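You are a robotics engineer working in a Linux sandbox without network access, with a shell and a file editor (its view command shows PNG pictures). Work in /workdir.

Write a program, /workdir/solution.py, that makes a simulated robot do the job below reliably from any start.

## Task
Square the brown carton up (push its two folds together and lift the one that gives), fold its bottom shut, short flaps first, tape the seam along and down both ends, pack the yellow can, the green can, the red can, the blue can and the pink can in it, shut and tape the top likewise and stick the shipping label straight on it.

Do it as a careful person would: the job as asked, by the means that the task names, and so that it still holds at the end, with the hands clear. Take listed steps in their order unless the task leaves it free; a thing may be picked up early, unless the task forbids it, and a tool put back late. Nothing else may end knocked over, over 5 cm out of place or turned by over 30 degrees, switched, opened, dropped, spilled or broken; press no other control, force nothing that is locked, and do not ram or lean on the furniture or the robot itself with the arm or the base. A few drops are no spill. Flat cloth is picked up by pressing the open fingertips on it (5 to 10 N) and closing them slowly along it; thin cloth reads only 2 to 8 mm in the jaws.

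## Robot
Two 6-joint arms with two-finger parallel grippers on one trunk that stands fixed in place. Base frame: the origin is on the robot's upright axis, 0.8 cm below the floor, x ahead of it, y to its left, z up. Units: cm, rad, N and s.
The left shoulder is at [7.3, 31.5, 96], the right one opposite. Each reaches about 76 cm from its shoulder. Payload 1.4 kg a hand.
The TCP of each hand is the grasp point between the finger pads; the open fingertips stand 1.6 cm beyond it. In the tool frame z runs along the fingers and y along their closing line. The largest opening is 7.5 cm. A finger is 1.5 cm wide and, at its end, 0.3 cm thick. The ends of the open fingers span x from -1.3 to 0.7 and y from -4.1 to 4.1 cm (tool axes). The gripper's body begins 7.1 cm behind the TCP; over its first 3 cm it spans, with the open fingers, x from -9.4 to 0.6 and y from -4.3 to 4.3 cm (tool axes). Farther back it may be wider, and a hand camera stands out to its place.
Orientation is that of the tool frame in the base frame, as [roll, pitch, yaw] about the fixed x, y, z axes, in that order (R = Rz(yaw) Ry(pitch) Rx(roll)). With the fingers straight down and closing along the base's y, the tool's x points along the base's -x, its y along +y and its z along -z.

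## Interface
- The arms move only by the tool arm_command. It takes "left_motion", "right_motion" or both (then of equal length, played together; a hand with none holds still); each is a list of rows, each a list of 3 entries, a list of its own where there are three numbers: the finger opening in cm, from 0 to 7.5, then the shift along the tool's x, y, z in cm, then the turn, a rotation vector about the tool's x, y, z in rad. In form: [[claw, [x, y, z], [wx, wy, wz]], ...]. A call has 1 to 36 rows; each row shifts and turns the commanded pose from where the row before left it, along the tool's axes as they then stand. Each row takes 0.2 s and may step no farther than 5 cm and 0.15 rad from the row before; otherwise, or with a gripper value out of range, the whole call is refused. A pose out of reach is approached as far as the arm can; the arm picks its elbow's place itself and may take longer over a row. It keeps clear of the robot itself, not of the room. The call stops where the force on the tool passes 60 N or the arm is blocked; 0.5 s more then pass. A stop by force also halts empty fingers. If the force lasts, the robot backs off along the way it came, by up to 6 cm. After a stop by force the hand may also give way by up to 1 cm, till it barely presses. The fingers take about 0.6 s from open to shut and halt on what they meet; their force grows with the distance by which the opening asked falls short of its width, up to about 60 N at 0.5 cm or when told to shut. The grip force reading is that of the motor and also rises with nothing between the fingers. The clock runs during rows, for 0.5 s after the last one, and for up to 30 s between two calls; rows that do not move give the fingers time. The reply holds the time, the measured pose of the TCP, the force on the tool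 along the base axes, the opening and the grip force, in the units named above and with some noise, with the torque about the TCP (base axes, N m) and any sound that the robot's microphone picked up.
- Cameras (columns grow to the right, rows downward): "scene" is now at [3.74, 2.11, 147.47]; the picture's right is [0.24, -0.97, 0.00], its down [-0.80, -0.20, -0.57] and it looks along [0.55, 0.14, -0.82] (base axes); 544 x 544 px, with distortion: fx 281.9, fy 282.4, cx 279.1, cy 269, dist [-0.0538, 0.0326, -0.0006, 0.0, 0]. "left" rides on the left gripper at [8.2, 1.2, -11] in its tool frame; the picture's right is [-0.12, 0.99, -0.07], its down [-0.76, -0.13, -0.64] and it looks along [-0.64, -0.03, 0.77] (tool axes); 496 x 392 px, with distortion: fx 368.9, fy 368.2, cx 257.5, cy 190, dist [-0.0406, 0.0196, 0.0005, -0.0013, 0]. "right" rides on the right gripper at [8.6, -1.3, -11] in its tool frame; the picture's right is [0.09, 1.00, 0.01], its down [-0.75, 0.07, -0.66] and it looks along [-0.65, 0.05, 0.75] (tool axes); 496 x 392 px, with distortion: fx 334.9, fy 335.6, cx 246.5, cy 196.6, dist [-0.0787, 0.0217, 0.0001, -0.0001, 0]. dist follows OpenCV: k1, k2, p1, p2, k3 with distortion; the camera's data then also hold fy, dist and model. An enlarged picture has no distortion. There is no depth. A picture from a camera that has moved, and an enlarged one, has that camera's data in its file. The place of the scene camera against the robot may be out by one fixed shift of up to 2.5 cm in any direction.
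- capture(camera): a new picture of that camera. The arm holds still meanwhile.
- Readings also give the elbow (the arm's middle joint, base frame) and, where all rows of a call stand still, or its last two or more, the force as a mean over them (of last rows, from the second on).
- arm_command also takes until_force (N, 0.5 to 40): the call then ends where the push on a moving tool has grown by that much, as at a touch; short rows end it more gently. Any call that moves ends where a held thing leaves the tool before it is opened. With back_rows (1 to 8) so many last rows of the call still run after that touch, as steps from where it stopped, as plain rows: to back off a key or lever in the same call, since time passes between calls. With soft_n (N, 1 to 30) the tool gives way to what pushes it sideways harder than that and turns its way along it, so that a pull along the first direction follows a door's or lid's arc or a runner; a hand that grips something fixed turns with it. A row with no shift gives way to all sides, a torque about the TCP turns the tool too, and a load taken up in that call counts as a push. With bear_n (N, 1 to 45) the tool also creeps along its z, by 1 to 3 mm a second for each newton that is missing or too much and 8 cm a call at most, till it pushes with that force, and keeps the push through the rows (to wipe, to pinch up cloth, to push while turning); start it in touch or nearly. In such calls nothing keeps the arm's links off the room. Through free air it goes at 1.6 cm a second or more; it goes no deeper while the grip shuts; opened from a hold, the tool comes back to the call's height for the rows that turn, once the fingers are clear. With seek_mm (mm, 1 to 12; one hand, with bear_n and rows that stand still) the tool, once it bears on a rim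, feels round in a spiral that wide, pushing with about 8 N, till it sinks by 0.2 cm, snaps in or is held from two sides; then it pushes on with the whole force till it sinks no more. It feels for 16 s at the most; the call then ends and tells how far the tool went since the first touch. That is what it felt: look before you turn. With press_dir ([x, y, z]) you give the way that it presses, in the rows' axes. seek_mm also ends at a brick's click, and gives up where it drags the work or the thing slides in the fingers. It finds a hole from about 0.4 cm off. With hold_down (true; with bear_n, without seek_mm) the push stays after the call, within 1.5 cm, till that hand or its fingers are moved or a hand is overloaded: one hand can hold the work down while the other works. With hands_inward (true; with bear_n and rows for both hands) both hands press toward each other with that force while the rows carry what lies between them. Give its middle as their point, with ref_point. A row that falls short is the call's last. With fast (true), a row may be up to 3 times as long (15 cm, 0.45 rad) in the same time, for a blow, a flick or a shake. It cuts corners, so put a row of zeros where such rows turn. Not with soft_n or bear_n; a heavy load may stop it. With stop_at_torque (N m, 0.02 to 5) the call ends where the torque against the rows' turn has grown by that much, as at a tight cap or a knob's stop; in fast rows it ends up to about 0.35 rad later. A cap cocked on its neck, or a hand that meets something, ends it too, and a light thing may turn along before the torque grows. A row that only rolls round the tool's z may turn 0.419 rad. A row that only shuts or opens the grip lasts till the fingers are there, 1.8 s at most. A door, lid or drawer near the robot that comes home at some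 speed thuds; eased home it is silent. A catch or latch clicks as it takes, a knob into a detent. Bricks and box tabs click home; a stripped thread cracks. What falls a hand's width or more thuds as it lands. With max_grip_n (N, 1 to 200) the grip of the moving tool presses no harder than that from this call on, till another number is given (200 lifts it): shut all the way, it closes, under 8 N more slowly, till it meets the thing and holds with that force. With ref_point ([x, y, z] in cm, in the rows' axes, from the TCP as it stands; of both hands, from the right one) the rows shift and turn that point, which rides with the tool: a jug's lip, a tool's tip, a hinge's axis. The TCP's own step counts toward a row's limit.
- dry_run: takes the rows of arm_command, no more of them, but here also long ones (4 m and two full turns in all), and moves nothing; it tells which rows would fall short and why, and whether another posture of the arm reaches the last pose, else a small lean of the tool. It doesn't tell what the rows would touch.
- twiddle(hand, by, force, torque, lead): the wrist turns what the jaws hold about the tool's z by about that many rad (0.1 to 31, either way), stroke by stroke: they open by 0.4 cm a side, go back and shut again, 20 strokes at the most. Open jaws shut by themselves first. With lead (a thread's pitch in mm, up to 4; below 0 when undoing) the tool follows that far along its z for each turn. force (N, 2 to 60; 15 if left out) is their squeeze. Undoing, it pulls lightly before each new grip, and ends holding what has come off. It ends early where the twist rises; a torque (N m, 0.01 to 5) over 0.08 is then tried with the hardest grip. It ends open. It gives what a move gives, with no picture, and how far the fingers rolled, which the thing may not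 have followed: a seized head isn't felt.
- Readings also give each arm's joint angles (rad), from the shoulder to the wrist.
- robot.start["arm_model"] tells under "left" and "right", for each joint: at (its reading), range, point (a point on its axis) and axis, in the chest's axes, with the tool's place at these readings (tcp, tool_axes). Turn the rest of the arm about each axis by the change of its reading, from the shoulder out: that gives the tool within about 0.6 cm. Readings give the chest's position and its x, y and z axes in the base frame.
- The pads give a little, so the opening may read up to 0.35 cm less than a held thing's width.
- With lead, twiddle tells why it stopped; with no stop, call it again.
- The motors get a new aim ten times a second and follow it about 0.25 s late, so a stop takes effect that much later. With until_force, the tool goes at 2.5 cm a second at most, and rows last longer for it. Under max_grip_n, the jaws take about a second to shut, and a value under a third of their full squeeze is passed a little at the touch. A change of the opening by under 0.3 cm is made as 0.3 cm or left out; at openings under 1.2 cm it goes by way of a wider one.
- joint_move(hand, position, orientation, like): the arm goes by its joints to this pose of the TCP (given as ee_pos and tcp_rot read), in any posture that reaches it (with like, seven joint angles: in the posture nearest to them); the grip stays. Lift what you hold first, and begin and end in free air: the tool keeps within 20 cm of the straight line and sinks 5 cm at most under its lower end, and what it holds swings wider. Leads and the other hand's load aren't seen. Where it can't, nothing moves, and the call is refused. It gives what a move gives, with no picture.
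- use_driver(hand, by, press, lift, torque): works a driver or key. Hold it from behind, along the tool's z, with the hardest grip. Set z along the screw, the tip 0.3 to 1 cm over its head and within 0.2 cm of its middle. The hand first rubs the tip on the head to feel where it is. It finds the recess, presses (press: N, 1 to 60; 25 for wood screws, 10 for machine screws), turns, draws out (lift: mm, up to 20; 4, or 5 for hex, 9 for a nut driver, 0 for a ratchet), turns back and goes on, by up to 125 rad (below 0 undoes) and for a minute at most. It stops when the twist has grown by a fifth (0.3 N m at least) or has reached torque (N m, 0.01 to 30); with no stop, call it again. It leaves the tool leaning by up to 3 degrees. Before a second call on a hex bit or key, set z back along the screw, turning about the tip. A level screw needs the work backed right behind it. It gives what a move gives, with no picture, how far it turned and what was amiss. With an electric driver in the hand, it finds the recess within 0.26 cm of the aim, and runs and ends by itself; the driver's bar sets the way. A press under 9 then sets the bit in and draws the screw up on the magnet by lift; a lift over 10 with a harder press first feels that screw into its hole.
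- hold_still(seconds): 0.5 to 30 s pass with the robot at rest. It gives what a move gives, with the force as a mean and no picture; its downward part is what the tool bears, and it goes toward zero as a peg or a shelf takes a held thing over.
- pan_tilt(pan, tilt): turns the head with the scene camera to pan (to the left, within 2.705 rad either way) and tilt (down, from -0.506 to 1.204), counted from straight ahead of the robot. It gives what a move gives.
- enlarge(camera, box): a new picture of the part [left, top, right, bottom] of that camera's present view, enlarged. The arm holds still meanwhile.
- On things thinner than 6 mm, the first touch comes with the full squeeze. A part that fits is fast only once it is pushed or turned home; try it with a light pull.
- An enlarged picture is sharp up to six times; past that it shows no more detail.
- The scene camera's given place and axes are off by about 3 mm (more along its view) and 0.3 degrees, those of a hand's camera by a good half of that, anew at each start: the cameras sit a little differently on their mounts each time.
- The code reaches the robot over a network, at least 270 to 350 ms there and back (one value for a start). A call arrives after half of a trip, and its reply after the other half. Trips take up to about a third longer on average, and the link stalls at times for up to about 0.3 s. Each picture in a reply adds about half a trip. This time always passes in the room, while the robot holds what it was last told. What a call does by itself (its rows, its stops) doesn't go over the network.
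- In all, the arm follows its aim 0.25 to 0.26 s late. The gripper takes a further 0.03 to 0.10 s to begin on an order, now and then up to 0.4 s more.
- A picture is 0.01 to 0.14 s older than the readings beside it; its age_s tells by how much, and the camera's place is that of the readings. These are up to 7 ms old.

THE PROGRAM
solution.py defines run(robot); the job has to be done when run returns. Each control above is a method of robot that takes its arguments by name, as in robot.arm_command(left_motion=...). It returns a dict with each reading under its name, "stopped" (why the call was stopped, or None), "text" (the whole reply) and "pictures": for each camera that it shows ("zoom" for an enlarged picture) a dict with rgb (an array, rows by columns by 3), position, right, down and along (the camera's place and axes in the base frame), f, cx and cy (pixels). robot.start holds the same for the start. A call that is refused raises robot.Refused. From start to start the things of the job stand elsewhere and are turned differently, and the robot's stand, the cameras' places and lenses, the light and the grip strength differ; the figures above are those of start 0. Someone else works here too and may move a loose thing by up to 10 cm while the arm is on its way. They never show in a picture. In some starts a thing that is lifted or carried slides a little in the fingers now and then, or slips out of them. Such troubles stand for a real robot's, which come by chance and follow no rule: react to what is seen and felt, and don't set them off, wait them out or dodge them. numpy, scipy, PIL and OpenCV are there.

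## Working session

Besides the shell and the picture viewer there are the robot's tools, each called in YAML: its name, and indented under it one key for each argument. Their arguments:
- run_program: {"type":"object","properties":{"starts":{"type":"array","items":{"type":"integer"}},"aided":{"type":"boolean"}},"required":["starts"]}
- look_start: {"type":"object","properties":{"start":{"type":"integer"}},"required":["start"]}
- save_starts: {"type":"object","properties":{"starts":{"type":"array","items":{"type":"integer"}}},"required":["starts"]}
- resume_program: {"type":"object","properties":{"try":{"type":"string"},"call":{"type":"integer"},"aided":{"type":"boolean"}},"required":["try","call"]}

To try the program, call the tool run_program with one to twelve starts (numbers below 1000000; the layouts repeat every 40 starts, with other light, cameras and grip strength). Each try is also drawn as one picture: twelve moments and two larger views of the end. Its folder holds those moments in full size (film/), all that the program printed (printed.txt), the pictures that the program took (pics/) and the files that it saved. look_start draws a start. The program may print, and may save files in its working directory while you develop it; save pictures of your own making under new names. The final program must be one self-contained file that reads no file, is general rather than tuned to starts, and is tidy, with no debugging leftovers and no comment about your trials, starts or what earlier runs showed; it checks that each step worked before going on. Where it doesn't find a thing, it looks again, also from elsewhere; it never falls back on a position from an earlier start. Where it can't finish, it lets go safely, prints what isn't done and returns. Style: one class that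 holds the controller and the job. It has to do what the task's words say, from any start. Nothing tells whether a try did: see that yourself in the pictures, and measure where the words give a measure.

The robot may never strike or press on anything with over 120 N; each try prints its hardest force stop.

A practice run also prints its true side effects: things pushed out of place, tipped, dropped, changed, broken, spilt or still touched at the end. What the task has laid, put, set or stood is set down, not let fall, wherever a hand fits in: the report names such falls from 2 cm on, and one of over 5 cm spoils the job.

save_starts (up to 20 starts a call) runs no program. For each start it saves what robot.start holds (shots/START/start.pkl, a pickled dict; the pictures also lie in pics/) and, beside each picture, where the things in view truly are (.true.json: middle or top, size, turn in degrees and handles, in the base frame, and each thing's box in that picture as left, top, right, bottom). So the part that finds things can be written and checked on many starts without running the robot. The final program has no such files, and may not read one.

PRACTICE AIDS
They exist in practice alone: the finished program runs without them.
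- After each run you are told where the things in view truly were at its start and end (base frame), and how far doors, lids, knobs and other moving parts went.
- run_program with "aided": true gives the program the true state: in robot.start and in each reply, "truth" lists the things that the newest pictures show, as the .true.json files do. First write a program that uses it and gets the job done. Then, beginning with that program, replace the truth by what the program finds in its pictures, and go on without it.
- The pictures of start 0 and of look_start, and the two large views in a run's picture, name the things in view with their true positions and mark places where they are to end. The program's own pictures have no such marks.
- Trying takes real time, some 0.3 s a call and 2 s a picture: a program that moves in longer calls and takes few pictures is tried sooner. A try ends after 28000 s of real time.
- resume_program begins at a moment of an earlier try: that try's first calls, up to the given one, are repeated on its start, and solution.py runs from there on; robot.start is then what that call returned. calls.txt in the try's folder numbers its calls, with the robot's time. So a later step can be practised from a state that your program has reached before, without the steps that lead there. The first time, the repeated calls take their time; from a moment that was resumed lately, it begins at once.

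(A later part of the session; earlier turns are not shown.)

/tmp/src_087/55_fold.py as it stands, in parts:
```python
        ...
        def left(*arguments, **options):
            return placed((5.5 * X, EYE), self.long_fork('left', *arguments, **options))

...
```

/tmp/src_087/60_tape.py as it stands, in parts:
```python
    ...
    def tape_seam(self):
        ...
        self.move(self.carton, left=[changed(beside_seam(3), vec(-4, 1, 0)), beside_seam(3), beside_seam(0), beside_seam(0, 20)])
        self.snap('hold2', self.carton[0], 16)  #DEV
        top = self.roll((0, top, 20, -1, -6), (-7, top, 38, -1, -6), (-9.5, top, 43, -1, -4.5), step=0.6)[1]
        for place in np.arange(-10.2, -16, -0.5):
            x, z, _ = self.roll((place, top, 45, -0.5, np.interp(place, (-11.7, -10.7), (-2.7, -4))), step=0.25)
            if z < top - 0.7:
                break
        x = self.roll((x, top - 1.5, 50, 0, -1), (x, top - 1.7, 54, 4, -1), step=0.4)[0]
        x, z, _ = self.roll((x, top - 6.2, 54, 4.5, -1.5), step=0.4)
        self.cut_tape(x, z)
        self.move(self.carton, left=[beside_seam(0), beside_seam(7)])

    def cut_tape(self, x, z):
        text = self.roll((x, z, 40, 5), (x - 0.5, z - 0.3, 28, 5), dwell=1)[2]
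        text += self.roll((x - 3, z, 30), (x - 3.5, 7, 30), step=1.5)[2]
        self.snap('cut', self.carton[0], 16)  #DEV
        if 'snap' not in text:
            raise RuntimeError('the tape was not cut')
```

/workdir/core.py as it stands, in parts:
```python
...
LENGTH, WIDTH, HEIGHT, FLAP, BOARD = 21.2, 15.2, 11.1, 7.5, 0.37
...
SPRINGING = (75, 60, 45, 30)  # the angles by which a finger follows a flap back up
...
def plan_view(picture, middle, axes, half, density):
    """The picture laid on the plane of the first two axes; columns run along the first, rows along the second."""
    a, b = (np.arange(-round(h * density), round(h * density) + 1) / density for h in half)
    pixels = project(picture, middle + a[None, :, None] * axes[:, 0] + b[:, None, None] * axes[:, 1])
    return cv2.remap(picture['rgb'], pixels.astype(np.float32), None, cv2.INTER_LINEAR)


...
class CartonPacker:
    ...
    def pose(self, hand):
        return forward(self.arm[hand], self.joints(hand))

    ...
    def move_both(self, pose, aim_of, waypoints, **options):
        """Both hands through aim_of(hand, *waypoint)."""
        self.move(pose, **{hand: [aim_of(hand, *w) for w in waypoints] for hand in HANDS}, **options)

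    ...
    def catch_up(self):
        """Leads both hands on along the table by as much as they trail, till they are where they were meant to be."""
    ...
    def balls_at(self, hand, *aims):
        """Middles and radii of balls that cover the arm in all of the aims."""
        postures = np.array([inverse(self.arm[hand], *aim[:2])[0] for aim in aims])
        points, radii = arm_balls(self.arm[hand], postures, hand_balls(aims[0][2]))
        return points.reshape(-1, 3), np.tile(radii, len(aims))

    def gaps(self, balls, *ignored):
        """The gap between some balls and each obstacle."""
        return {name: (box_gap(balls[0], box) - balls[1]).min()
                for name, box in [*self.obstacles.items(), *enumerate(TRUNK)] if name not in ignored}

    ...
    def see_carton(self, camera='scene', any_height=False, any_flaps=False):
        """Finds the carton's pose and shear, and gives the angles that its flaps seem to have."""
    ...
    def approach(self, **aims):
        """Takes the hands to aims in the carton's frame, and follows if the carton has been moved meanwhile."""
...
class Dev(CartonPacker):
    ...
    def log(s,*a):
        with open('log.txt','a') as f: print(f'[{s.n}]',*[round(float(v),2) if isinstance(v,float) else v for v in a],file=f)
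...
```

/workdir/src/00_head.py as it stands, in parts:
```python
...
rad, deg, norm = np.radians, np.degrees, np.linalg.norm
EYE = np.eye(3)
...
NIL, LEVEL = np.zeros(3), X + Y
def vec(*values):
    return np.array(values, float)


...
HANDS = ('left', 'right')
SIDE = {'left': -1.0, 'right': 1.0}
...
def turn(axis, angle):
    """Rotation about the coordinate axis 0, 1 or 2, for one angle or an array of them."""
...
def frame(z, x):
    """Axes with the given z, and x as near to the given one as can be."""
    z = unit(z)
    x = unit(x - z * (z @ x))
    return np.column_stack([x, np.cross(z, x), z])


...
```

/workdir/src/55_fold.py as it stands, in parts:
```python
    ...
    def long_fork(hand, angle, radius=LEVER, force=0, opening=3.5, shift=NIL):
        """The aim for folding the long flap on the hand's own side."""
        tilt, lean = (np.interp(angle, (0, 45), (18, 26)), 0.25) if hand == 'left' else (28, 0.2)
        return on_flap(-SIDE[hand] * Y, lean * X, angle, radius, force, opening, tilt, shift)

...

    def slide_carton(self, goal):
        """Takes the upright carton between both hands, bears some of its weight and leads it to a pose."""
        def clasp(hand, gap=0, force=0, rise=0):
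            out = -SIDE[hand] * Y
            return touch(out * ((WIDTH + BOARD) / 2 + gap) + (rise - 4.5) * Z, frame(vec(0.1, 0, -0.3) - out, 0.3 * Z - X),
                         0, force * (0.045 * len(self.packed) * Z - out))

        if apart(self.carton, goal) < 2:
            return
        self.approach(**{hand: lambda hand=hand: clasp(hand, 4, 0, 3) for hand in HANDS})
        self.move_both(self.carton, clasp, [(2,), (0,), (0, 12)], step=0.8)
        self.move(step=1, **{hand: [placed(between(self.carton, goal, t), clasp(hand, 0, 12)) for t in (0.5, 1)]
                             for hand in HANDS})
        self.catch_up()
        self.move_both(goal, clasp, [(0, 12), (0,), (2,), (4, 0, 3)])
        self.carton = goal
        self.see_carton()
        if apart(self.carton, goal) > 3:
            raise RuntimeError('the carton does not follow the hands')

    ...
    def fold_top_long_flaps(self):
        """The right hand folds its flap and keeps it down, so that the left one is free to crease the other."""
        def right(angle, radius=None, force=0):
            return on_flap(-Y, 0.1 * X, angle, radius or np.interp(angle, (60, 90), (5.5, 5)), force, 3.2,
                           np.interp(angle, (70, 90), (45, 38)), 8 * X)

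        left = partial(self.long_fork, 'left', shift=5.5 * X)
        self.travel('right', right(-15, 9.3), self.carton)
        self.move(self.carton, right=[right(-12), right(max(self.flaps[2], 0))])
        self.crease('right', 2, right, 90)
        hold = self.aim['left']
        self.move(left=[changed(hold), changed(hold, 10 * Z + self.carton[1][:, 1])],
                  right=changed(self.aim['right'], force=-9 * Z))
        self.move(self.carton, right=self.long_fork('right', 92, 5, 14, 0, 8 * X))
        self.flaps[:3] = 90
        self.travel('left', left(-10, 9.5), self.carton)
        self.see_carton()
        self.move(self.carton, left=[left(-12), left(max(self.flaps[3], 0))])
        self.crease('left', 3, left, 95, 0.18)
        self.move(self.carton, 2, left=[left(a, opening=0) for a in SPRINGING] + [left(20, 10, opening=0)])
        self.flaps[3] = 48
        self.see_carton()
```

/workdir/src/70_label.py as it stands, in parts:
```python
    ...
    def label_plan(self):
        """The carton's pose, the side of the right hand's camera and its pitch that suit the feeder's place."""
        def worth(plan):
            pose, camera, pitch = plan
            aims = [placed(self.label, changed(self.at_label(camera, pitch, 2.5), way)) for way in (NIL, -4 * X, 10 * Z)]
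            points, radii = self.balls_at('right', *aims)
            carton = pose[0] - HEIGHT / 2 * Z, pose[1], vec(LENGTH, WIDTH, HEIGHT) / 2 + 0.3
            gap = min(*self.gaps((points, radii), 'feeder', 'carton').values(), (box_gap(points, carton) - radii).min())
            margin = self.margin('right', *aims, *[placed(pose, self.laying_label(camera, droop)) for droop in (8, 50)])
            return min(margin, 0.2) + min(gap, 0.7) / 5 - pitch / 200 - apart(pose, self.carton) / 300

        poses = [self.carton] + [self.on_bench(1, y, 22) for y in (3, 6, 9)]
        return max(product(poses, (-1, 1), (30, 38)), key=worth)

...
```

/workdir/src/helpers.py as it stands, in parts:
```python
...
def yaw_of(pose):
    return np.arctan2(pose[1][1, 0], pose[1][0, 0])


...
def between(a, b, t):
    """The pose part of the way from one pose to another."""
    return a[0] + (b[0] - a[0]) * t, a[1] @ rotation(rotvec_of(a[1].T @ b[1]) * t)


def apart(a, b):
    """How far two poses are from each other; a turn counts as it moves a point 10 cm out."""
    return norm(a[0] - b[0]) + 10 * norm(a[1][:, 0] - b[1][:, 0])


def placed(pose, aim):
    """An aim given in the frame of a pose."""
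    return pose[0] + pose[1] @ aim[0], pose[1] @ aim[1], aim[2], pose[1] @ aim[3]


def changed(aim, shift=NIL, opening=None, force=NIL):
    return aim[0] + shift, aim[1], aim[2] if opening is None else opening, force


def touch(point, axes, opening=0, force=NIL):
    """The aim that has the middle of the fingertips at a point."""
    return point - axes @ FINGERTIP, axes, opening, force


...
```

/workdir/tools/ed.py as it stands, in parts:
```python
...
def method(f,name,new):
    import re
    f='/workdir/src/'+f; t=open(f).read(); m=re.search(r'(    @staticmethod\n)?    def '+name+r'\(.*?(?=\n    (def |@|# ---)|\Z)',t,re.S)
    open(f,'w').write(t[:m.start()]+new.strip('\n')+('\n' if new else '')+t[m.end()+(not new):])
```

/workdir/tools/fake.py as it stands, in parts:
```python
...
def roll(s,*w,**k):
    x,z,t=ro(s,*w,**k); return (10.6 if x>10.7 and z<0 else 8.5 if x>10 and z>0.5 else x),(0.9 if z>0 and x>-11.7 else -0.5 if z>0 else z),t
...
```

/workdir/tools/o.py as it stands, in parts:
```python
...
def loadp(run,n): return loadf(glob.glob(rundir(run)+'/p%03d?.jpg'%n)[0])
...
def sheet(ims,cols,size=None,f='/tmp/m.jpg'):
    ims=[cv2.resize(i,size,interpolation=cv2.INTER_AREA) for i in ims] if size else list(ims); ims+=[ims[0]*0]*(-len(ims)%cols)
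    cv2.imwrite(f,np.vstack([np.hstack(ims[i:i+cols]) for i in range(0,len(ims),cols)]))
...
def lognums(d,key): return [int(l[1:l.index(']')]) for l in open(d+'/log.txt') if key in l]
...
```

View /tmp/m.jpg

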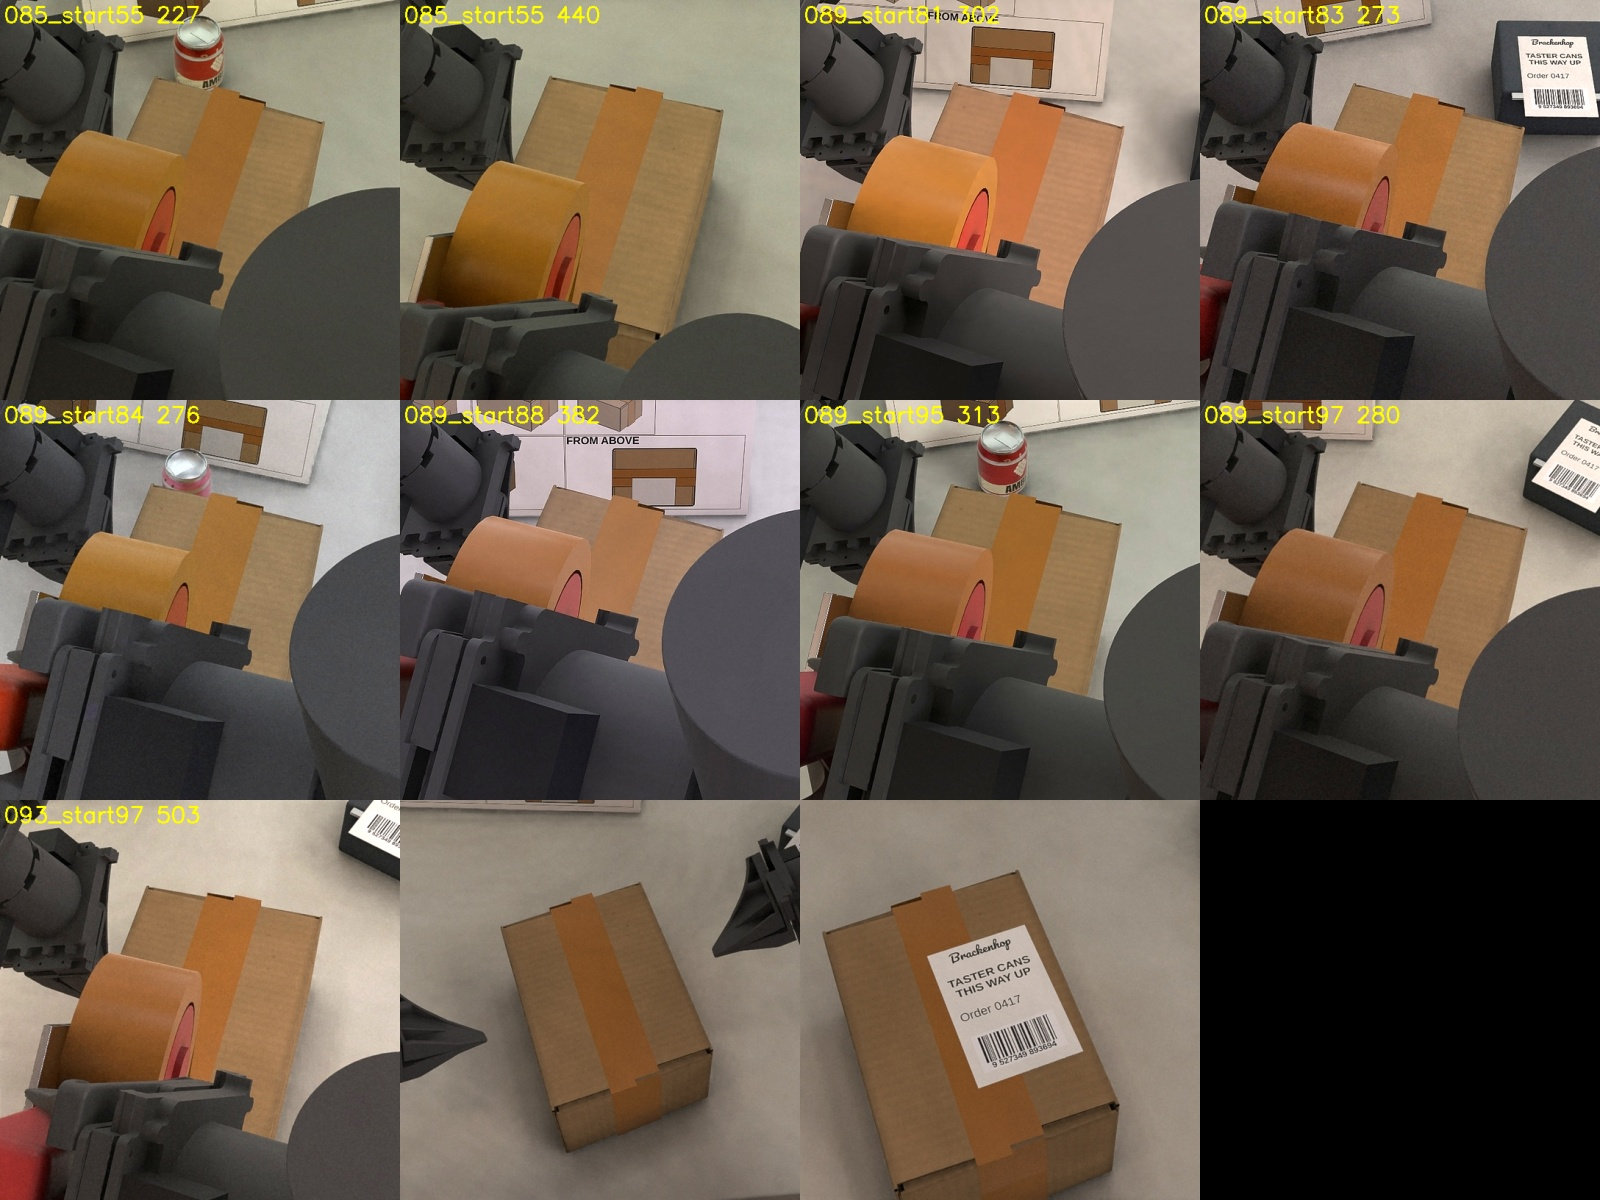

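```bash
cd /workdir; for d in runs/08[4-9]* runs/093*; do awk -v d=$(basename $d) '/TEXT.*snap/{t=$0; getline n; if (n !~ /28\. +5\. +\]/) print d, "|", p, "|", t, "|", n} /roll \[/{p=$0}' $d/log.txt; done | sed 's/  */ /g' | cut -c1-330; grep "roll \[" runs/093_start97/log.txt | sed 's/  */ /g' | head -16;  echo; grep "roll \[" runs/089_start97/log.txt | sed 's/  */ /g' | tail -9
```

```text
084_start46 | [217] roll [10.84 1.9 14. -2.7 0.5 ] at [8.69 0.26 2.21] F [-1. 1. -1.] lean 11 rips 0 | [218] TEXT heard: snap, rip | [218] roll [ 8.19 2.21 14. -0.5 -5. ] at [6.91 0.13 2.11] F [ 0. -0. -5.] lean 12 rips 1
085_start55 | [415] roll [11.5 -6. 8. -6. ] at [11.86 0.3 -6.01] F [-6. -1. 1.] lean 9 rips 0 | [416] TEXT heard: snap, rip, rip | [416] roll [11.86 -1.5 14. -4.5 1. ] at [11.99 0.85 -0.97] F [-4. -1. 0.] lean 14 rips 2
087_start89 | [434] roll [11.5 -6. 8. -6. ] at [11.21 0.25 -5.98] F [-6. 0. -2.] lean 7 rips 1 | [435] TEXT heard: snap, rip, rip | [435] roll [11.21 -1.5 14. -4.5 1. ] at [11.38 0.66 -0.93] F [-4. 0. -1.] lean 14 rips 2
087_start89 | [454] roll [-12.42 -0.43 54. 4. -1. ] at [-11.88 -0.79 -1.08] F [ 2. -1. 1.] lean 54 rips 0 | [455] TEXT heard: rip, snap, rip | [455] roll [-11.88 -4.93 54. 4.5 -1.5 ] at [-11.94 -0.29 -5.68] F [ 3. -1. 0.] lean 54 rips 2
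093_start97 | [499] roll [-12.12 -1.06 54. 4. -1. ] at [-11.42 -1.02 -1.36] F [ 0. -2. 2.] lean 54 rips 0 | [500] TEXT heard: rip, rip, snap, rip | [500] roll [-11.42 -5.56 54. 4.5 -1.5 ] at [-11.43 -0.24 -6.13] F [ 3. -2. 0.] lean 54 rips 3
[483] roll [11.5 -6. 8. -6. ] at [11.38 -0.01 -6.01] F [-6. 1. -2.] lean 8 rips 1
[484] roll [11.38 -1.5 14. -4.5 1. ] at [11.5 0.53 -0.79] F [-4. 0. -1.] lean 15 rips 2
[485] roll [11.5 -1.1 14. -4.5 0.7] at [11.03 0.89 -0.15] F [-4. -0. -1.] lean 14 rips 1
[486] roll [11.5 -0.75 14. -2.5 0.7 ] at [11.04 0.7 0.19] F [-2. 0. -1.] lean 14 rips 0
[487] roll [11.5 -0.4 14. -2.5 0.7] at [10.71 0.63 0.42] F [-1. 0. -1.] lean 13 rips 0
[488] roll [11.5 -0.05 14. -2.5 0.7 ] at [9.94 0.55 0.54] F [-1. 1. -2.] lean 12 rips 0
[489] roll [10.3 0.64 14. ] at [ 9.88 -0.01 0.63] F [ 1. 1. -2.] lean 13 rips 0
[490] roll [10.3 0.53 14. 0. -5.5 ] at [ 9.93 -0.05 0.36] F [ 1. 1. -7.] lean 13 rips 0
[491] roll [ 6. 0.63 3. -1. -6. ] at [ 5.37 -0.16 0.37] F [-1. 0. -6.] lean 2 rips 1
[496] roll [-9.5 0.37 43. -1. -4.5 ] at [-9.78 0.39 0.64] F [-2. -2. -2.] lean 42 rips 6
[497] roll [-10.2 0.64 45. -0.5 -4. ] at [-10.37 0.29 0.7 ] F [-2. -3. -1.] lean 44 rips 0
[498] roll [-10.7 0.64 45. -0.5 -4. ] at [-12.12 -1.6 -2.28] F [-1. -1. -0.] lean 42 rips 0
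[499] roll [-12.12 -1.06 54. 4. -1. ] at [-11.42 -1.02 -1.36] F [ 0. -2. 2.] lean 54 rips 0
[500] roll [-11.42 -5.56 54. 4.5 -1.5 ] at [-11.43 -0.24 -6.13] F [ 3. -2. 0.] lean 54 rips 3
[501] roll [-11.93 -6.43 28. 5. ] at [-11.9 1.38 -5.32] F [ 4. -3. 2.] lean 29 rips 0
[502] roll [-14.93 7. 30. ] at [-14.91 0.44 7.32] F [-0. -0. -0.] lean 30 rips 0

[267] roll [ 6.07 0.98 3. -1. -6. ] at [ 5.21 -0. 0.69] F [-1. -1. -5.] lean 2 rips 1
[272] roll [-9.5 0.69 43. -1. -4.5 ] at [-9.91 0.28 0.96] F [-2. -2. -3.] lean 42 rips 8
[273] roll [-10.2 0.96 45. -0.5 -4. ] at [-10.25 0.18 1.02] F [-2. -1. -3.] lean 45 rips 0
[274] roll [-10.7 0.96 45. -0.5 -4. ] at [-10.86 0.21 0.94] F [-1. -1. -3.] lean 45 rips 0
[275] roll [-11.2 0.96 45. -0.5 -3.35] at [-12.55 -0.81 -1.53] F [-1. -1. 0.] lean 42 rips 0
[276] roll [-12.55 -0.74 54. 4. -1. ] at [-11.57 -1.18 -0.94] F [ 3. 0. -0.] lean 55 rips 0
[277] roll [-11.57 -5.24 54. 4.5 -1.5 ] at [-11.52 -0.31 -5.37] F [ 5. 0. -1.] lean 54 rips 1
[278] roll [-12.02 -5.67 28. 5. ] at [-11.85 0.55 -4.9 ] F [ 5. -1. -0.] lean 28 rips 0
[279] roll [-15.02 7. 30. ] at [-15.08 0.39 7.36] F [-1. -2. 1.] lean 30 rips 0
```

```bash
cd /workdir; cat > tools/rips.py <<'E'
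import sys,glob,re
for d in sorted(sum((glob.glob('/workdir/runs/'+a+'*') for a in sys.argv[1:]),[])):
    o=''; n=0
    for l in open(d+'/log.txt'):
        m=re.search(r'roll \[.*\] at \[(.*?)\].*rips (\d+)',l)
        if 'snap' in l and 'TEXT' in l: o+=' SNAP'
        if m:
            x,y,z=map(float,m[1].split()); n+=int(m[2])
            if int(m[2]): o+=' %s(%.1f,%.1f)'%(m[2],x,z)
        if 'cut TRUE' in l or ('TROUBLE' in l and o): print(d[14:],n,o); o=''; n=0
E
python3 tools/rips.py 085 086 087 089 093 | cut -c1-220; rm -f /tmp/m.jpg; cat > /tmp/a.py <<'E'
import sys; sys.path.insert(0,"/workdir/tools"); from o import *
ims=[]
for d in sorted(glob.glob('runs/089*')):
    for n in lognums(d,'lifted TRUE')[-1:]+lognums(d,'rolled TRUE'):
        c=loadp(d[5:],n); T=c['truth']['brown carton inside']; y=rad(T['yaw']); ax=turn(2,y if abs(y)<1.5 else y+np.pi); p=vec(*T['top']); p=p+Z*(5 if abs(y)>1.5 else -5)-ax[:,0]*10.8
        im=plan_view(c,p,np.c_[-ax[:,1],-Z],(9,8),14)[...,::-1]; ims.append(np.clip(im*1.8,0,255).astype(np.uint8))
sheet(ims,6)
E
python3 /tmp/a.py
```

```text
085_start43 12  2(12.1,-1.3) 1(11.6,0.6) 1(6.2,1.2) 7(-9.9,1.1) 1(-11.2,-5.3) SNAP
085_start43 0 
085_start51 11  1(11.5,-1.3) 1(11.5,-0.9) 1(10.1,1.6) 1(5.8,1.7) 6(-9.8,1.6) 1(-11.9,-5.2) SNAP
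085_start55 13  3(11.8,-1.3) 1(10.2,1.7) 1(5.7,1.8) 7(-10.2,1.6) 1(-11.8,-5.0) SNAP
085_start55 13  SNAP 2(12.0,-1.0) 1(10.3,1.6) 1(6.2,1.6) 7(-9.9,1.4) 1(-11.8,-5.3) SNAP 1(-12.2,-4.7)
086_start85 16  1(11.8,-5.8) 2(12.0,-1.3) 1(10.1,1.1) 1(5.8,0.9) 9(-10.2,1.1) 2(-11.8,-5.3) SNAP
087_start80 14  1(11.5,-6.0) 2(11.8,-1.5) 1(11.5,-0.2) 1(5.7,0.6) 7(-10.1,0.9) 1(-11.2,-1.5) 1(-11.3,-6.0) SNAP
087_start86 14  3(11.7,-1.1) 1(9.8,1.3) 1(5.3,1.3) 7(-10.3,1.4) 2(-11.8,-5.0) SNAP
087_start89 12  2(11.7,-1.4) 1(11.0,0.9) 1(5.7,1.3) 7(-9.9,1.4) 1(-11.8,-5.4) SNAP
087_start89 15  1(11.2,-6.0) SNAP 2(11.4,-0.9) 1(10.7,0.8) 1(6.9,1.2) 8(-9.5,1.3) SNAP 2(-11.9,-5.7) SNAP
089_start81 13  3(11.6,-1.6) 1(10.2,1.2) 1(5.5,1.2) 7(-10.2,1.1) 1(-11.9,-5.7) SNAP
089_start83 14  1(11.3,-5.8) 2(11.5,-1.1) 1(10.1,1.4) 1(5.2,1.0) 7(-10.2,1.0) 1(-11.8,-1.1) 1(-11.8,-5.6) SNAP
089_start84 11  2(11.7,-1.1) 1(11.1,0.7) 1(5.5,1.2) 6(-10.2,1.3) 1(-11.7,-5.5) SNAP
089_start88 13  2(11.4,-1.5) 1(10.6,0.7) 1(5.1,0.9) 8(-10.0,1.1) 1(-12.0,-5.4) SNAP
089_start95 13  2(11.8,-1.3) 1(11.2,0.5) 1(6.0,1.1) 7(-9.8,1.3) 1(-11.6,-1.0) 1(-11.6,-5.3) SNAP
089_start97 14  1(11.3,-6.0) 2(11.6,-1.3) 1(10.0,0.7) 1(5.2,0.7) 8(-9.9,1.0) 1(-11.5,-5.4) SNAP
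093_start97 14  1(11.4,-6.0) 2(11.5,-0.8) 1(11.0,-0.1) 1(5.4,0.4) 6(-9.8,0.6) SNAP 3(-11.4,-6.1) SNAP
```

View /tmp/m.jpg

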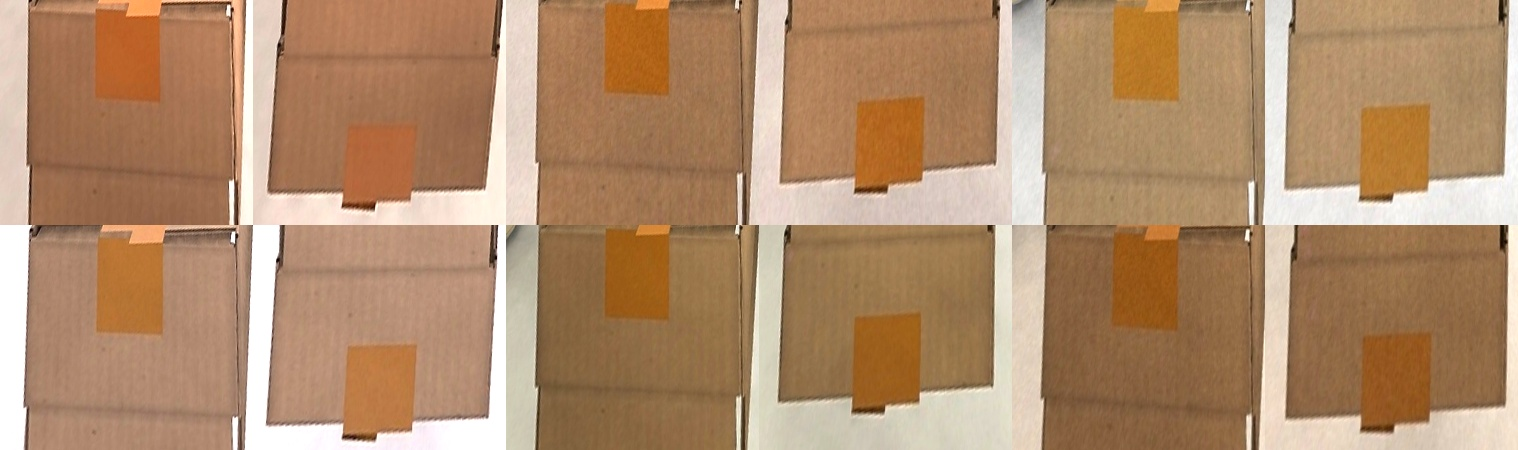

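```bash
cd /workdir; python3 - <<'E'
import sys; sys.path.insert(0,'tools'); from ed import *
f='src/55_fold.py'
method(f,'slide_carton','''    def clasp(self, pose, hand, gap=0, force=0, rise=0):
        """The aim with shut fingers against a long wall of the upright carton, bearing some of its weight."""
        out, lean = -SIDE[hand] * Y, vec(0.1 + 0.3 * SIDE[hand] * yaw_of(pose), 0, -0.34)
        return placed(pose, touch(out * ((WIDTH + BOARD) / 2 + gap) + (rise - 3.8) * Z, frame(lean - out, 0.3 * Z - X),
                                  0, force * (0.045 * len(self.packed) * Z - out)))

    def slide_carton(self, goal):
        """Takes the upright carton between both hands and leads it to a pose."""
        def move(pose, *waypoints):
            self.move_both((NIL, EYE), partial(self.clasp, pose), waypoints, step=1)

        if apart(self.carton, goal) < 2:
            return
        self.approach(**{hand: lambda hand=hand: placed(undone(self.carton), self.clasp(self.carton, hand, 3.5, 0, 3))
                         for hand in HANDS})
        move(self.carton, (2,), (0,), (0, 12))
        self.move(step=1, **{hand: [self.clasp(between(self.carton, goal, t), hand, 0, 12) for t in (0.3, 0.6, 1)]
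                             for hand in HANDS})
        self.catch_up()
        move(goal, (0, 12), (0,), (1,), (3.5, 0, 4))
        self.carton = goal
        self.see_carton()
        if apart(self.carton, goal) > 3:
            raise RuntimeError('the carton does not follow the hands')
''')
sub(f,'''        self.move(self.carton, 2, left=[left(a, opening=0) for a in SPRINGING] + [left(20, 10, opening=0)])
        self.flaps[3] = 48
        self.see_carton()
''','''        self.move(self.carton, 2, left=[left(a, opening=0) for a in SPRINGING] + [left(20, 10, opening=0)],
                  right=[self.long_fork('right', a, 5, 0, 0, 8 * X) for a in (*SPRINGING, 15)])
        self.flaps[2:] = 48
        if self.see_carton()[2:].min() < 30:
            raise RuntimeError('the long flaps are not creased')
''')
sub('src/helpers.py','''def changed(aim''','''def undone(pose):
    """The base frame as seen from a pose."""
    return -pose[0] @ pose[1], pose[1].T


def changed(aim''')
sub('src/70_label.py','''            margin = self.margin('right', *aims, *[''','''            if pose is not self.carton:
                gap = min(gap, *self.gaps(self.balls_at('right', self.clasp(pose, 'right', 1)), 'carton').values())
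            margin = self.margin('right', *aims, *[''','for y in (3, 6, 9)]','for y in (3, 6, 9)]')
sub('src/60_tape.py','''        x, z, _ = self.roll((x, top - 6.2, 54, 4.5, -1.5), step=0.4)
        self.cut_tape(x, z)
''','''        self.cut_tape(*self.roll((x, top - 6.2, 54, 4.5, -1.5), step=0.4))
''','def cut_tape(self, x, z):\n        text = ','def cut_tape(self, x, z, text):\n        text += ')
E
python3 tools/b.py x/full.py; cat tools/fake.py; time tools/fakeall.sh $(seq 0 39) | cut -c1-260
```

```text
#!/usr/bin/env python3
# kinematic pre-check of the dev build: fake.py [run dir with pictures]; scene pictures are re-projections of that run's last scene picture
import os,sys,glob,shutil
os.environ['OMP_NUM_THREADS']='1'
W='/tmp/fk'+''.join(sys.argv[2:3]); shutil.rmtree(W,True); os.makedirs(W); os.chdir(W)
G={'FAKE':True}; exec(open('/workdir/solution.py').read(),G); globals().update(G)
src=sys.argv[1] if len(sys.argv)>1 else '065_start18'; f=sorted(glob.glob(f'/workdir/runs/{src}*/p*s.jpg') or glob.glob('/workdir/runs/065_start18/p*s.jpg'))[-1]
C=pickle.load(open(f[:-4]+'.pkl','rb')); C['rgb']=cv2.imread(f)[...,::-1].copy(); TR=list({t['name']:t for g in sorted(glob.glob(f'/workdir/runs/{src}*/truth*')) if not STATE or int(g[-8:-5])<=STATE['n']+1 for t in json.load(open(g))}.values())
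LAY=int(sys.argv[2]) if len(sys.argv)>2 else None; WORST={}
if LAY is not None:
    T={'shipping label':{'name':'shipping label','centre':[64,-30,0],'yaw':-90,'foot_top_z':0},'red tape gun':{'name':'red tape gun','centre':[34,-42,0],'yaw':-90}}
    for g in [g for d in glob.glob('/workdir/runs/*start*') if int(d.split('start')[1])%40==LAY and int(d.split('/')[-1][:3])>83 and os.path.exists(d+'/sights.pkl') for g in sorted(glob.glob(d+'/truth*'))[:1]]: T|={t['name']:t for t in json.load(open(g))}
    T|={t['name']:t for g in glob.glob(f'/workdir/shots/{LAY}/pics/*.true.json') for t in json.load(open(g))['things']}
    can=[t for n,t in T.items() if n.endswith(' can')][0]; z=can['foot_top_z'][0]; T['shipping label']['centre'][2]=z+7.5; T['red tape gun']['centre'][2]=z+2.9
    for i,c in enumerate(SLOTS): T.setdefault(c+' can',dict(can,name=c+' can',centre=[26+8*i,58,z+4]))
    TR=list(T.values())
raw=lambda c:dict(rgb=c['rgb'],position=c['position'],right=c['axes'][:,0],along=c['axes'][:,2],f=c['focus'][0],fy=c['focus'][1],cx=c['centre'][0],cy=c['centre'][1],dist=c['k'])
class R:
    class Refused(Exception): pass
    AQ=[]
    def __init__(s):
        s.start=dict(STATE['reading']) if STATE else pickle.load(open('/workdir/shots/18/start.pkl','rb')); s.r=dict(s.start,stopped=None,text='',truth=TR); s.n=STATE['n'] if STATE else 0
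        s.c=dict(STATE['commanded']) if STATE else {h:(vec(*s.r[h+'_ee_pos']),Rotation.from_euler('xyz',s.r[h+'_tcp_rot']).as_matrix()) for h in HANDS}
    def out(s,**k): s.n+=1; return dict(s.r,**k)
    def arm_command(s,**kw):
        n=len(next(v for k,v in kw.items() if 'motion' in k)); out=[]; AQ=s.AQ; s.AQ=[]; assert 0<n<=36; s.r['t']+=0.2*n+0.85
        for i in range(n):
            Q=[]; m=[]
            for h in HANDS:
                if h+'_motion' in kw:
                    w,d,o=kw[h+'_motion'][i]; p,A=s.c[h]; s.c[h]=(p+A@d,A@rotation(o)); s.r[h+'_opening']=w; assert 0<=w<=7.5,w
                q,mm=inverse(ARMS[h],*s.c[h]); m.append(mm); Q.append(arm_balls(ARMS[h],q[None],hand_balls(s.r[h+'_opening'])))
            g=norm(Q[0][0][0][:,None]-Q[1][0][0],axis=-1)-Q[0][1][:,None]-Q[1][1]
            out.append((g.min(),min((box_gap(P,b)-r).min() for P,r in Q for b in TRUNK),*m,*np.unravel_index(g.argmin(),g.shape)))
        out=np.array(out)
        D=s.dev; st=[f for f in traceback.extract_stack() if f.name not in('move','play','call','arm_command','move_both','nudge','grip','travel','roll','approach','park','stroke','crease','catch_up')][-1]
        if LAY is not None:
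            for k,v,lim in (('lean',-round(D.leant),-22 if 'gun' in st.name else -9),('hands',out[:,0].min(),-0.6 if 'bottom_long' in st.name else 0.2),('body',out[:,1].min(),0.3),('mL',out[:,2].min(),0.03),('mR',out[:,3].min(),0.03),*[(n,min((box_gap(P,b)-r).min() for P,r in AQ) if AQ else 9,-0.1) for n,b in D.obstacles.items() if n not in('table','carton') and not(n[:3]=='gun' and 'gun' in st.name) and not(n in SLOTS and '_can' in st.name) and not(n=='feeder' and 'label' in st.name)]):
                if v<lim and st.name in os.environ.get('V','').split(): print('  ',st.name,open('/workdir/solution.py').readlines()[st.lineno-1].strip()[:60],k,round(float(v),2),out[out[:,0].argmin(),4:] if k=='hands' else [(i%2,i//2,int(g.argmin())) for i,(P,r) in enumerate(AQ) for g in [np.min([box_gap(P,b) for b in ([D.obstacles[k]] if k in D.obstacles else TRUNK)],0)-r] if g.min()<v+1e-6][:1],n,out[:,0].round(1).tolist() if k=='hands' else '')
                if v<lim: WORST[st.name+':'+k]=min(WORST.get(st.name+':'+k,9),round(float(v),2))
        elif out[:,:2].min()<0.7 or out[:,2:4].min()<0.06: print(s.n+1,[f'{f.name}:{f.lineno}' for f in traceback.extract_stack()][3:-3],'gap,body,margins',out[:,:4].min(0),'pair',out[out[:,0].argmin(),4:],'rows',out[:,:4].argmin(0),n)
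        D=s.dev; names=' '.join(f.name for f in traceback.extract_stack())
        for h in HANDS:
            if s.r[h+'_opening']==0: s.r[h+'_opening']=2*D.can_radius if '_can' in names and 'turn_carton' not in names and (h=='left' or 'shift_can' in names) else 2.17 if h=='right' and('gun' in names or 'tape' in names) else 0.25
        for h in HANDS:
            p,A=forward(ARMS[h],D.posture[h]-D.joint_error(h,D.posture[h]-D.joint_offset[h])); s.r[h+'_ee_pos']=p.tolist(); s.r[h+'_tcp_rot']=Rotation.from_matrix(A).as_euler('xyz').tolist()
        return s.out(text='heard: snap' if 'tape_seam' in names else '')
    def capture(s,camera): return s.out(pictures={camera:raw(C)})
    def enlarge(s,camera,box):
        k=544/(box[2]-box[0]); c=dict(C,rgb=cv2.resize(C['rgb'][box[1]:box[3],box[0]:box[2]],(544,544),interpolation=cv2.INTER_CUBIC),focus=C['focus']*k,centre=(C['centre']+.5-box[:2])*k-.5)
        return s.out(pictures={'zoom':raw(c)})
    def joint_move(s,hand,position,orientation): s.c[hand]=(vec(*position),Rotation.from_euler('xyz',orientation).as_matrix()); return s.out()
    def __getattr__(s,k): return lambda **kw:s.out()
ini=Dev.__init__
def init(s,r,st): r.dev=s; ini(s,r,st)
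Dev.__init__=init; Dev.show=Dev.tell=Dev.dump=lambda *a,**k:None; Dev.picture=CartonPacker.picture
le=Dev.lead
def lead(s,h,a):
    r=le(s,h,a); s.robot.AQ.append(arm_balls(s.arm[h],s.posture[h][None],hand_balls(a[2]))); return r
Dev.lead=lead
ro=Dev.roll
def roll(s,*w,**k):
    x,z,t=ro(s,*w,**k); return (10.6 if x>10.7 and z<0 else 8.5 if x>10 and z>0.5 else x),(0.9 if z>0 and x>-11.7 else -0.5 if z>0 else z),t
Dev.roll=roll
G['run'](R())
if LAY is not None: print(LAY,WORST,[l.strip()[-110:] for l in open('log.txt') if 'FAILED' in l or 'TROUBLE' in l][:2],[l.split('POINT')[1].strip() for l in open('log.txt') if 'POINT' in l][-2]); sys.exit()
print(''.join(l[:900] for l in open('log.txt') if 'FAILED' in l or 'UNREACH' in l or 'POINT end' in l))
0 {stand_carton_up:body: -0.4, turn_carton_over:mL: 0.03, slide_carton:red: -0.79, slide_carton:mL: 0.02, slide_carton:mR: 0.02, fold_top_long_flaps:hands: 0.12, :lean: -15.0} [] stick_label  t 826.8
1 {turn_carton_over:mL: 0.03, take_can:body: -0.74, slide_carton:mL: 0.02, slide_carton:mR: 0.02, :lean: -15.0} [] stick_label  t 775.55
2 {slide_flat_carton:lean: -21.0, slide_flat_carton:body: -3.69, slide_flat_carton:gun handle: -1.02, open_carton:gun handle: -1.92, squeeze:gun handle: -0.76, stand_carton_up:body: -1.26, turn_carton_over:mL: 0.03, slide_carton:mR: 0.02, slide_carton:yellow: 
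3 {stand_carton_up:body: -1.1, grip_gun:mR: 0.03, put_gun_down:mR: 0.02, turn_carton_over:mL: 0.03, slide_carton:mR: 0.02, slide_carton:mL: 0.02, slide_carton:feeder: -3.58, slide_carton:gun handle: -0.94} []   t 773.2
4 {stand_carton_up:body: -1.13, turn_carton_over:mL: 0.03, slide_carton:mR: 0.02, slide_carton:blue: -1.35, slide_carton:mL: 0.02, :lean: -13.0} [] stick_label  t 764.0
5 {stand_carton_up:body: -1.2, turn_carton_over:mL: 0.03, slide_carton:yellow: -2.49, slide_carton:mR: 0.02, slide_carton:green: -2.97, slide_carton:mL: 0.02, fold_top_short_flaps:hands: 0.17, :lean: -13.0} [] stick_label  t 765.7
6 {stand_carton_up:body: -0.4, turn_carton_over:mL: 0.03, slide_carton:mL: 0.02, slide_carton:mR: 0.02, fold_top_short_flaps:hands: 0.08, :lean: -15.0} [] stick_label  t 796.0
7 {stand_carton_up:body: -2.01, grip_gun:lean: -23.0, grip_gun:mR: 0.03, turn_carton_over:mL: 0.03, slide_carton:mR: 0.02, slide_carton:mL: 0.02, fold_top_short_flaps:hands: 0.15, hold_flaps_shut:hands: 0.15, :lean: -13.0} [] stick_label  t 802.8
8 {stand_carton_up:body: -0.4, turn_carton_over:mL: 0.03, slide_carton:mL: 0.02, slide_carton:mR: 0.02, fold_top_long_flaps:hands: 0.16, :lean: -15.0} [] stick_label  t 766.95
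9 {turn_carton_over:mL: 0.03, slide_carton:mR: 0.02, slide_carton:green: -0.77, slide_carton:mL: 0.02, :lean: -13.0} [] stick_label  t 799.85
10 {open_carton:lean: -23.0, turn_carton_over:mL: 0.03, turn_carton_over:red: -2.07, turn_carton_over:yellow: -1.92, slide_carton:yellow: -4.82, slide_carton:red: -2.92, slide_carton:blue: -4.72, slide_carton:mL: 0.02, slide_carton:mR: 0.02, fold_top_long_flap
11 {stand_carton_up:body: -1.54, turn_carton_over:mL: 0.03, turn_carton_over:yellow: -2.89, slide_carton:yellow: -4.1, slide_carton:mR: 0.02, slide_carton:green: -2.01, slide_carton:pink: -2.17, slide_carton:mL: 0.02, :lean: -13.0} [] stick_label  t 787.45
12 {turn_carton_over:mL: 0.03, slide_carton:mR: 0.02, slide_carton:yellow: -6.17, slide_carton:mL: 0.02, :lean: -14.0} [] stick_label  t 733.2
13 {stand_carton_up:body: -0.66, turn_carton_over:mL: 0.03, slide_carton:mR: 0.02, slide_carton:mL: 0.02, fold_top_long_flaps:hands: 0.2, :lean: -14.0} [] stick_label  t 747.9
14 {turn_carton_over:mL: 0.03, take_can:body: 0.1, slide_carton:mL: 0.02, slide_carton:mR: 0.02, fold_top_long_flaps:hands: 0.13, :lean: -15.0} [] stick_label  t 778.4
15 {turn_carton_over:mL: 0.03, turn_carton_over:yellow: -0.41, slide_carton:yellow: -0.89, slide_carton:blue: -1.03, slide_carton:mL: 0.02, slide_carton:mR: 0.02, fold_top_long_flaps:hands: 0.14, :lean: -15.0} [] stick_label  t 786.25
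16 {stand_carton_up:body: -0.86, grip_gun:lean: -23.0, put_gun_down:lean: -23.0, turn_carton_over:mL: 0.03, slide_carton:mL: 0.02, slide_carton:mR: 0.02, fold_top_long_flaps:hands: 0.12, :lean: -15.0} [] stick_label  t 827.7
17 {turn_carton_over:mL: 0.03, turn_carton_over:gun handle: -1.69, turn_carton_over:green: -1.48, slide_carton:green: -2.2, slide_carton:gun handle: -1.04, slide_carton:mR: 0.02, slide_carton:mL: 0.02, fold_top_short_flaps:hands: 0.12, slide_carton:feeder: -2.
18 {stand_carton_up:body: -0.06, turn_carton_over:mL: 0.03, turn_carton_over:pink: -3.12, slide_carton:pink: -5.03, slide_carton:mR: 0.02, slide_carton:blue: -1.05, slide_carton:red: -6.43, slide_carton:mL: 0.02, :lean: -13.0} [] stick_label  t 762.5
19 {grip_gun:body: 0.15, turn_carton_over:mL: 0.03, take_can:body: -3.3, slide_carton:mL: 0.02, slide_carton:mR: 0.02, :lean: -14.0} [] stick_label  t 782.7
20 {open_carton:feeder: -0.35, stand_carton_up:body: -1.25, turn_carton_over:mL: 0.03, turn_carton_over:blue: -2.01, turn_carton_over:gun handle: -0.41, slide_carton:blue: -2.68, slide_carton:mR: 0.02, slide_carton:mL: 0.02, :lean: -13.0} [] stick_label  t 810
21 {stand_carton_up:body: -0.56, turn_carton_over:mL: 0.03, turn_carton_over:blue: -1.27, slide_carton:blue: -1.86, slide_carton:mR: 0.02, slide_carton:yellow: -1.87, slide_carton:mL: 0.02, fold_top_long_flaps:hands: 0.19} []   t 785.7
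23 {stand_carton_up:body: -0.22, turn_carton_over:mL: 0.03, turn_carton_over:yellow: -2.92, slide_carton:yellow: -4.39, slide_carton:green: -0.73, slide_carton:blue: -3.23, slide_carton:mL: 0.02, slide_carton:mR: 0.02, fold_top_long_flaps:hands: 0.14, :lean: -
22 {stand_carton_up:body: -1.93, turn_carton_over:mL: 0.03, turn_carton_over:feeder: -0.33, slide_carton:mR: 0.02, slide_carton:green: -0.58, slide_carton:red: -0.44, slide_carton:mL: 0.02, slide_carton:feeder: -0.75, :lean: -13.0} [] stick_label  t 771.3
24 {stand_carton_up:body: 0.07, turn_carton_over:mL: 0.03, slide_carton:red: -1.62, slide_carton:yellow: -5.34, slide_carton:mL: 0.02, slide_carton:mR: 0.02, fold_top_long_flaps:hands: 0.2, :lean: -15.0} [] stick_label  t 763.75
25 {stand_carton_up:body: -0.97, turn_carton_over:mL: 0.03, slide_carton:mR: 0.02, slide_carton:yellow: -4.06, slide_carton:mL: 0.02, :lean: -13.0} [] stick_label  t 778.8
26 {stand_carton_up:body: -1.04, turn_carton_over:mL: 0.03, slide_carton:mR: 0.02, slide_carton:pink: -1.93, slide_carton:mL: 0.02, :lean: -14.0} [] stick_label  t 803.65
Trying again: the right arm finds no free way.
Trying again: the left arm does not reach.
Trying again: the left arm does not reach.
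Stopped: the left arm does not reach. Not done: folding the top shut, taping the top, putting the tape gun back, sticking the label on.
27 {stand_carton_up:body: -0.64, turn_carton_over:mL: 0.03, turn_carton_over:yellow: -4.02, slide_carton:yellow: -4.65, slide_carton:mR: 0.03, let_go:pink: -0.67, let_go:lean: -23.0} [[277] TROUBLE the right arm finds no free way, [317] TROUBLE the left arm do
28 {stand_carton_up:body: -1.43, turn_carton_over:mL: 0.03, turn_carton_over:yellow: -3.2, slide_carton:yellow: -4.29, slide_carton:mR: 0.02, slide_carton:green: -2.48, slide_carton:mL: 0.02, :lean: -13.0} [] stick_label  t 768.75
29 {stand_carton_up:body: -0.89, turn_carton_over:mL: 0.03, slide_carton:mR: 0.02, slide_carton:pink: -0.61, slide_carton:yellow: -1.85, slide_carton:mL: 0.02, :lean: -14.0} [] stick_label  t 798.6
30 {turn_carton_over:mL: 0.03, slide_carton:mR: 0.02, slide_carton:mL: 0.02, fold_top_short_flaps:hands: 0.13, :lean: -13.0} [] stick_label  t 804.4
31 {stand_carton_up:body: -1.78, turn_carton_over:mL: 0.03, slide_carton:blue: -2.06, slide_carton:mR: 0.02, slide_carton:red: -4.97, slide_carton:mL: 0.02, fold_top_short_flaps:hands: 0.18, :lean: -13.0} [] stick_label  t 746.5
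32 {turn_carton_over:mL: 0.03, slide_carton:mR: 0.02, slide_carton:green: -3.03, slide_carton:mL: 0.02, fold_top_short_flaps:hands: 0.1} []   t 741.1
33 {stand_carton_up:body: -1.08, turn_carton_over:mL: 0.03, slide_carton:mR: 0.02, slide_carton:green: -0.54, slide_carton:blue: -1.95, slide_carton:red: -1.84, slide_carton:mL: 0.02, :lean: -14.0} [] stick_label  t 747.5
34 {stand_carton_up:body: -0.55, turn_carton_over:mL: 0.03, slide_carton:mR: 0.02, slide_carton:pink: -6.29, slide_carton:mL: 0.02, fold_top_short_flaps:hands: 0.08} []   t 800.45
35 {stand_carton_up:body: -0.47, turn_carton_over:mL: 0.03, turn_carton_over:yellow: -3.22, slide_carton:red: -0.69, slide_carton:yellow: -4.69, slide_carton:green: -2.37, slide_carton:mL: 0.02, slide_carton:mR: 0.02, fold_top_long_flaps:hands: 0.19, :lean: -1
36 {stand_carton_up:body: -1.46, turn_carton_over:mL: 0.03, slide_carton:mR: 0.02, slide_carton:pink: -0.89, slide_carton:mL: 0.02, :lean: -13.0} [] stick_label  t 786.65
37 {stand_carton_up:body: 0.08, turn_carton_over:mL: 0.03, turn_carton_over:gun handle: -1.25, slide_carton:gun handle: -0.94, slide_carton:blue: -3.8, slide_carton:mL: 0.02, slide_carton:mR: 0.02, fold_top_long_flaps:hands: 0.18, :lean: -15.0} [] stick_label 
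38 {stand_carton_up:body: -0.24, turn_carton_over:mL: 0.03, turn_carton_over:pink: -2.79, slide_carton:pink: -4.09, slide_carton:yellow: -2.48, slide_carton:green: -3.03, slide_carton:blue: -0.96, slide_carton:mL: 0.02, slide_carton:mR: 0.02, fold_top_long_fla
39 {stand_carton_up:body: 0.13, turn_carton_over:mL: 0.03, turn_carton_over:pink: -3.0, slide_carton:pink: -4.44, slide_carton:blue: -3.82, slide_carton:mL: 0.02, slide_carton:mR: 0.02, fold_top_long_flaps:hands: 0.1, :lean: -15.0} [] stick_label  t 771.1Traceback (most recent call last):
  File "<stdin>", line 3, in <module>
  File "/workdir/tools/ed.py", line 8, in method
    f='/workdir/src/'+f; t=open(f).read(); m=re.search(r'(    @staticmethod\n)?    def '+name+r'\(.*?(?=\n    (def |@|# ---)|\Z)',t,re.S)
                           ~~~~^^^
FileNotFoundError: [Errno 2] No such file or directory: '/workdir/src/src/55_fold.py'

real	7m20.794s
user	12m24.606s
sys	0m6.:00s
```

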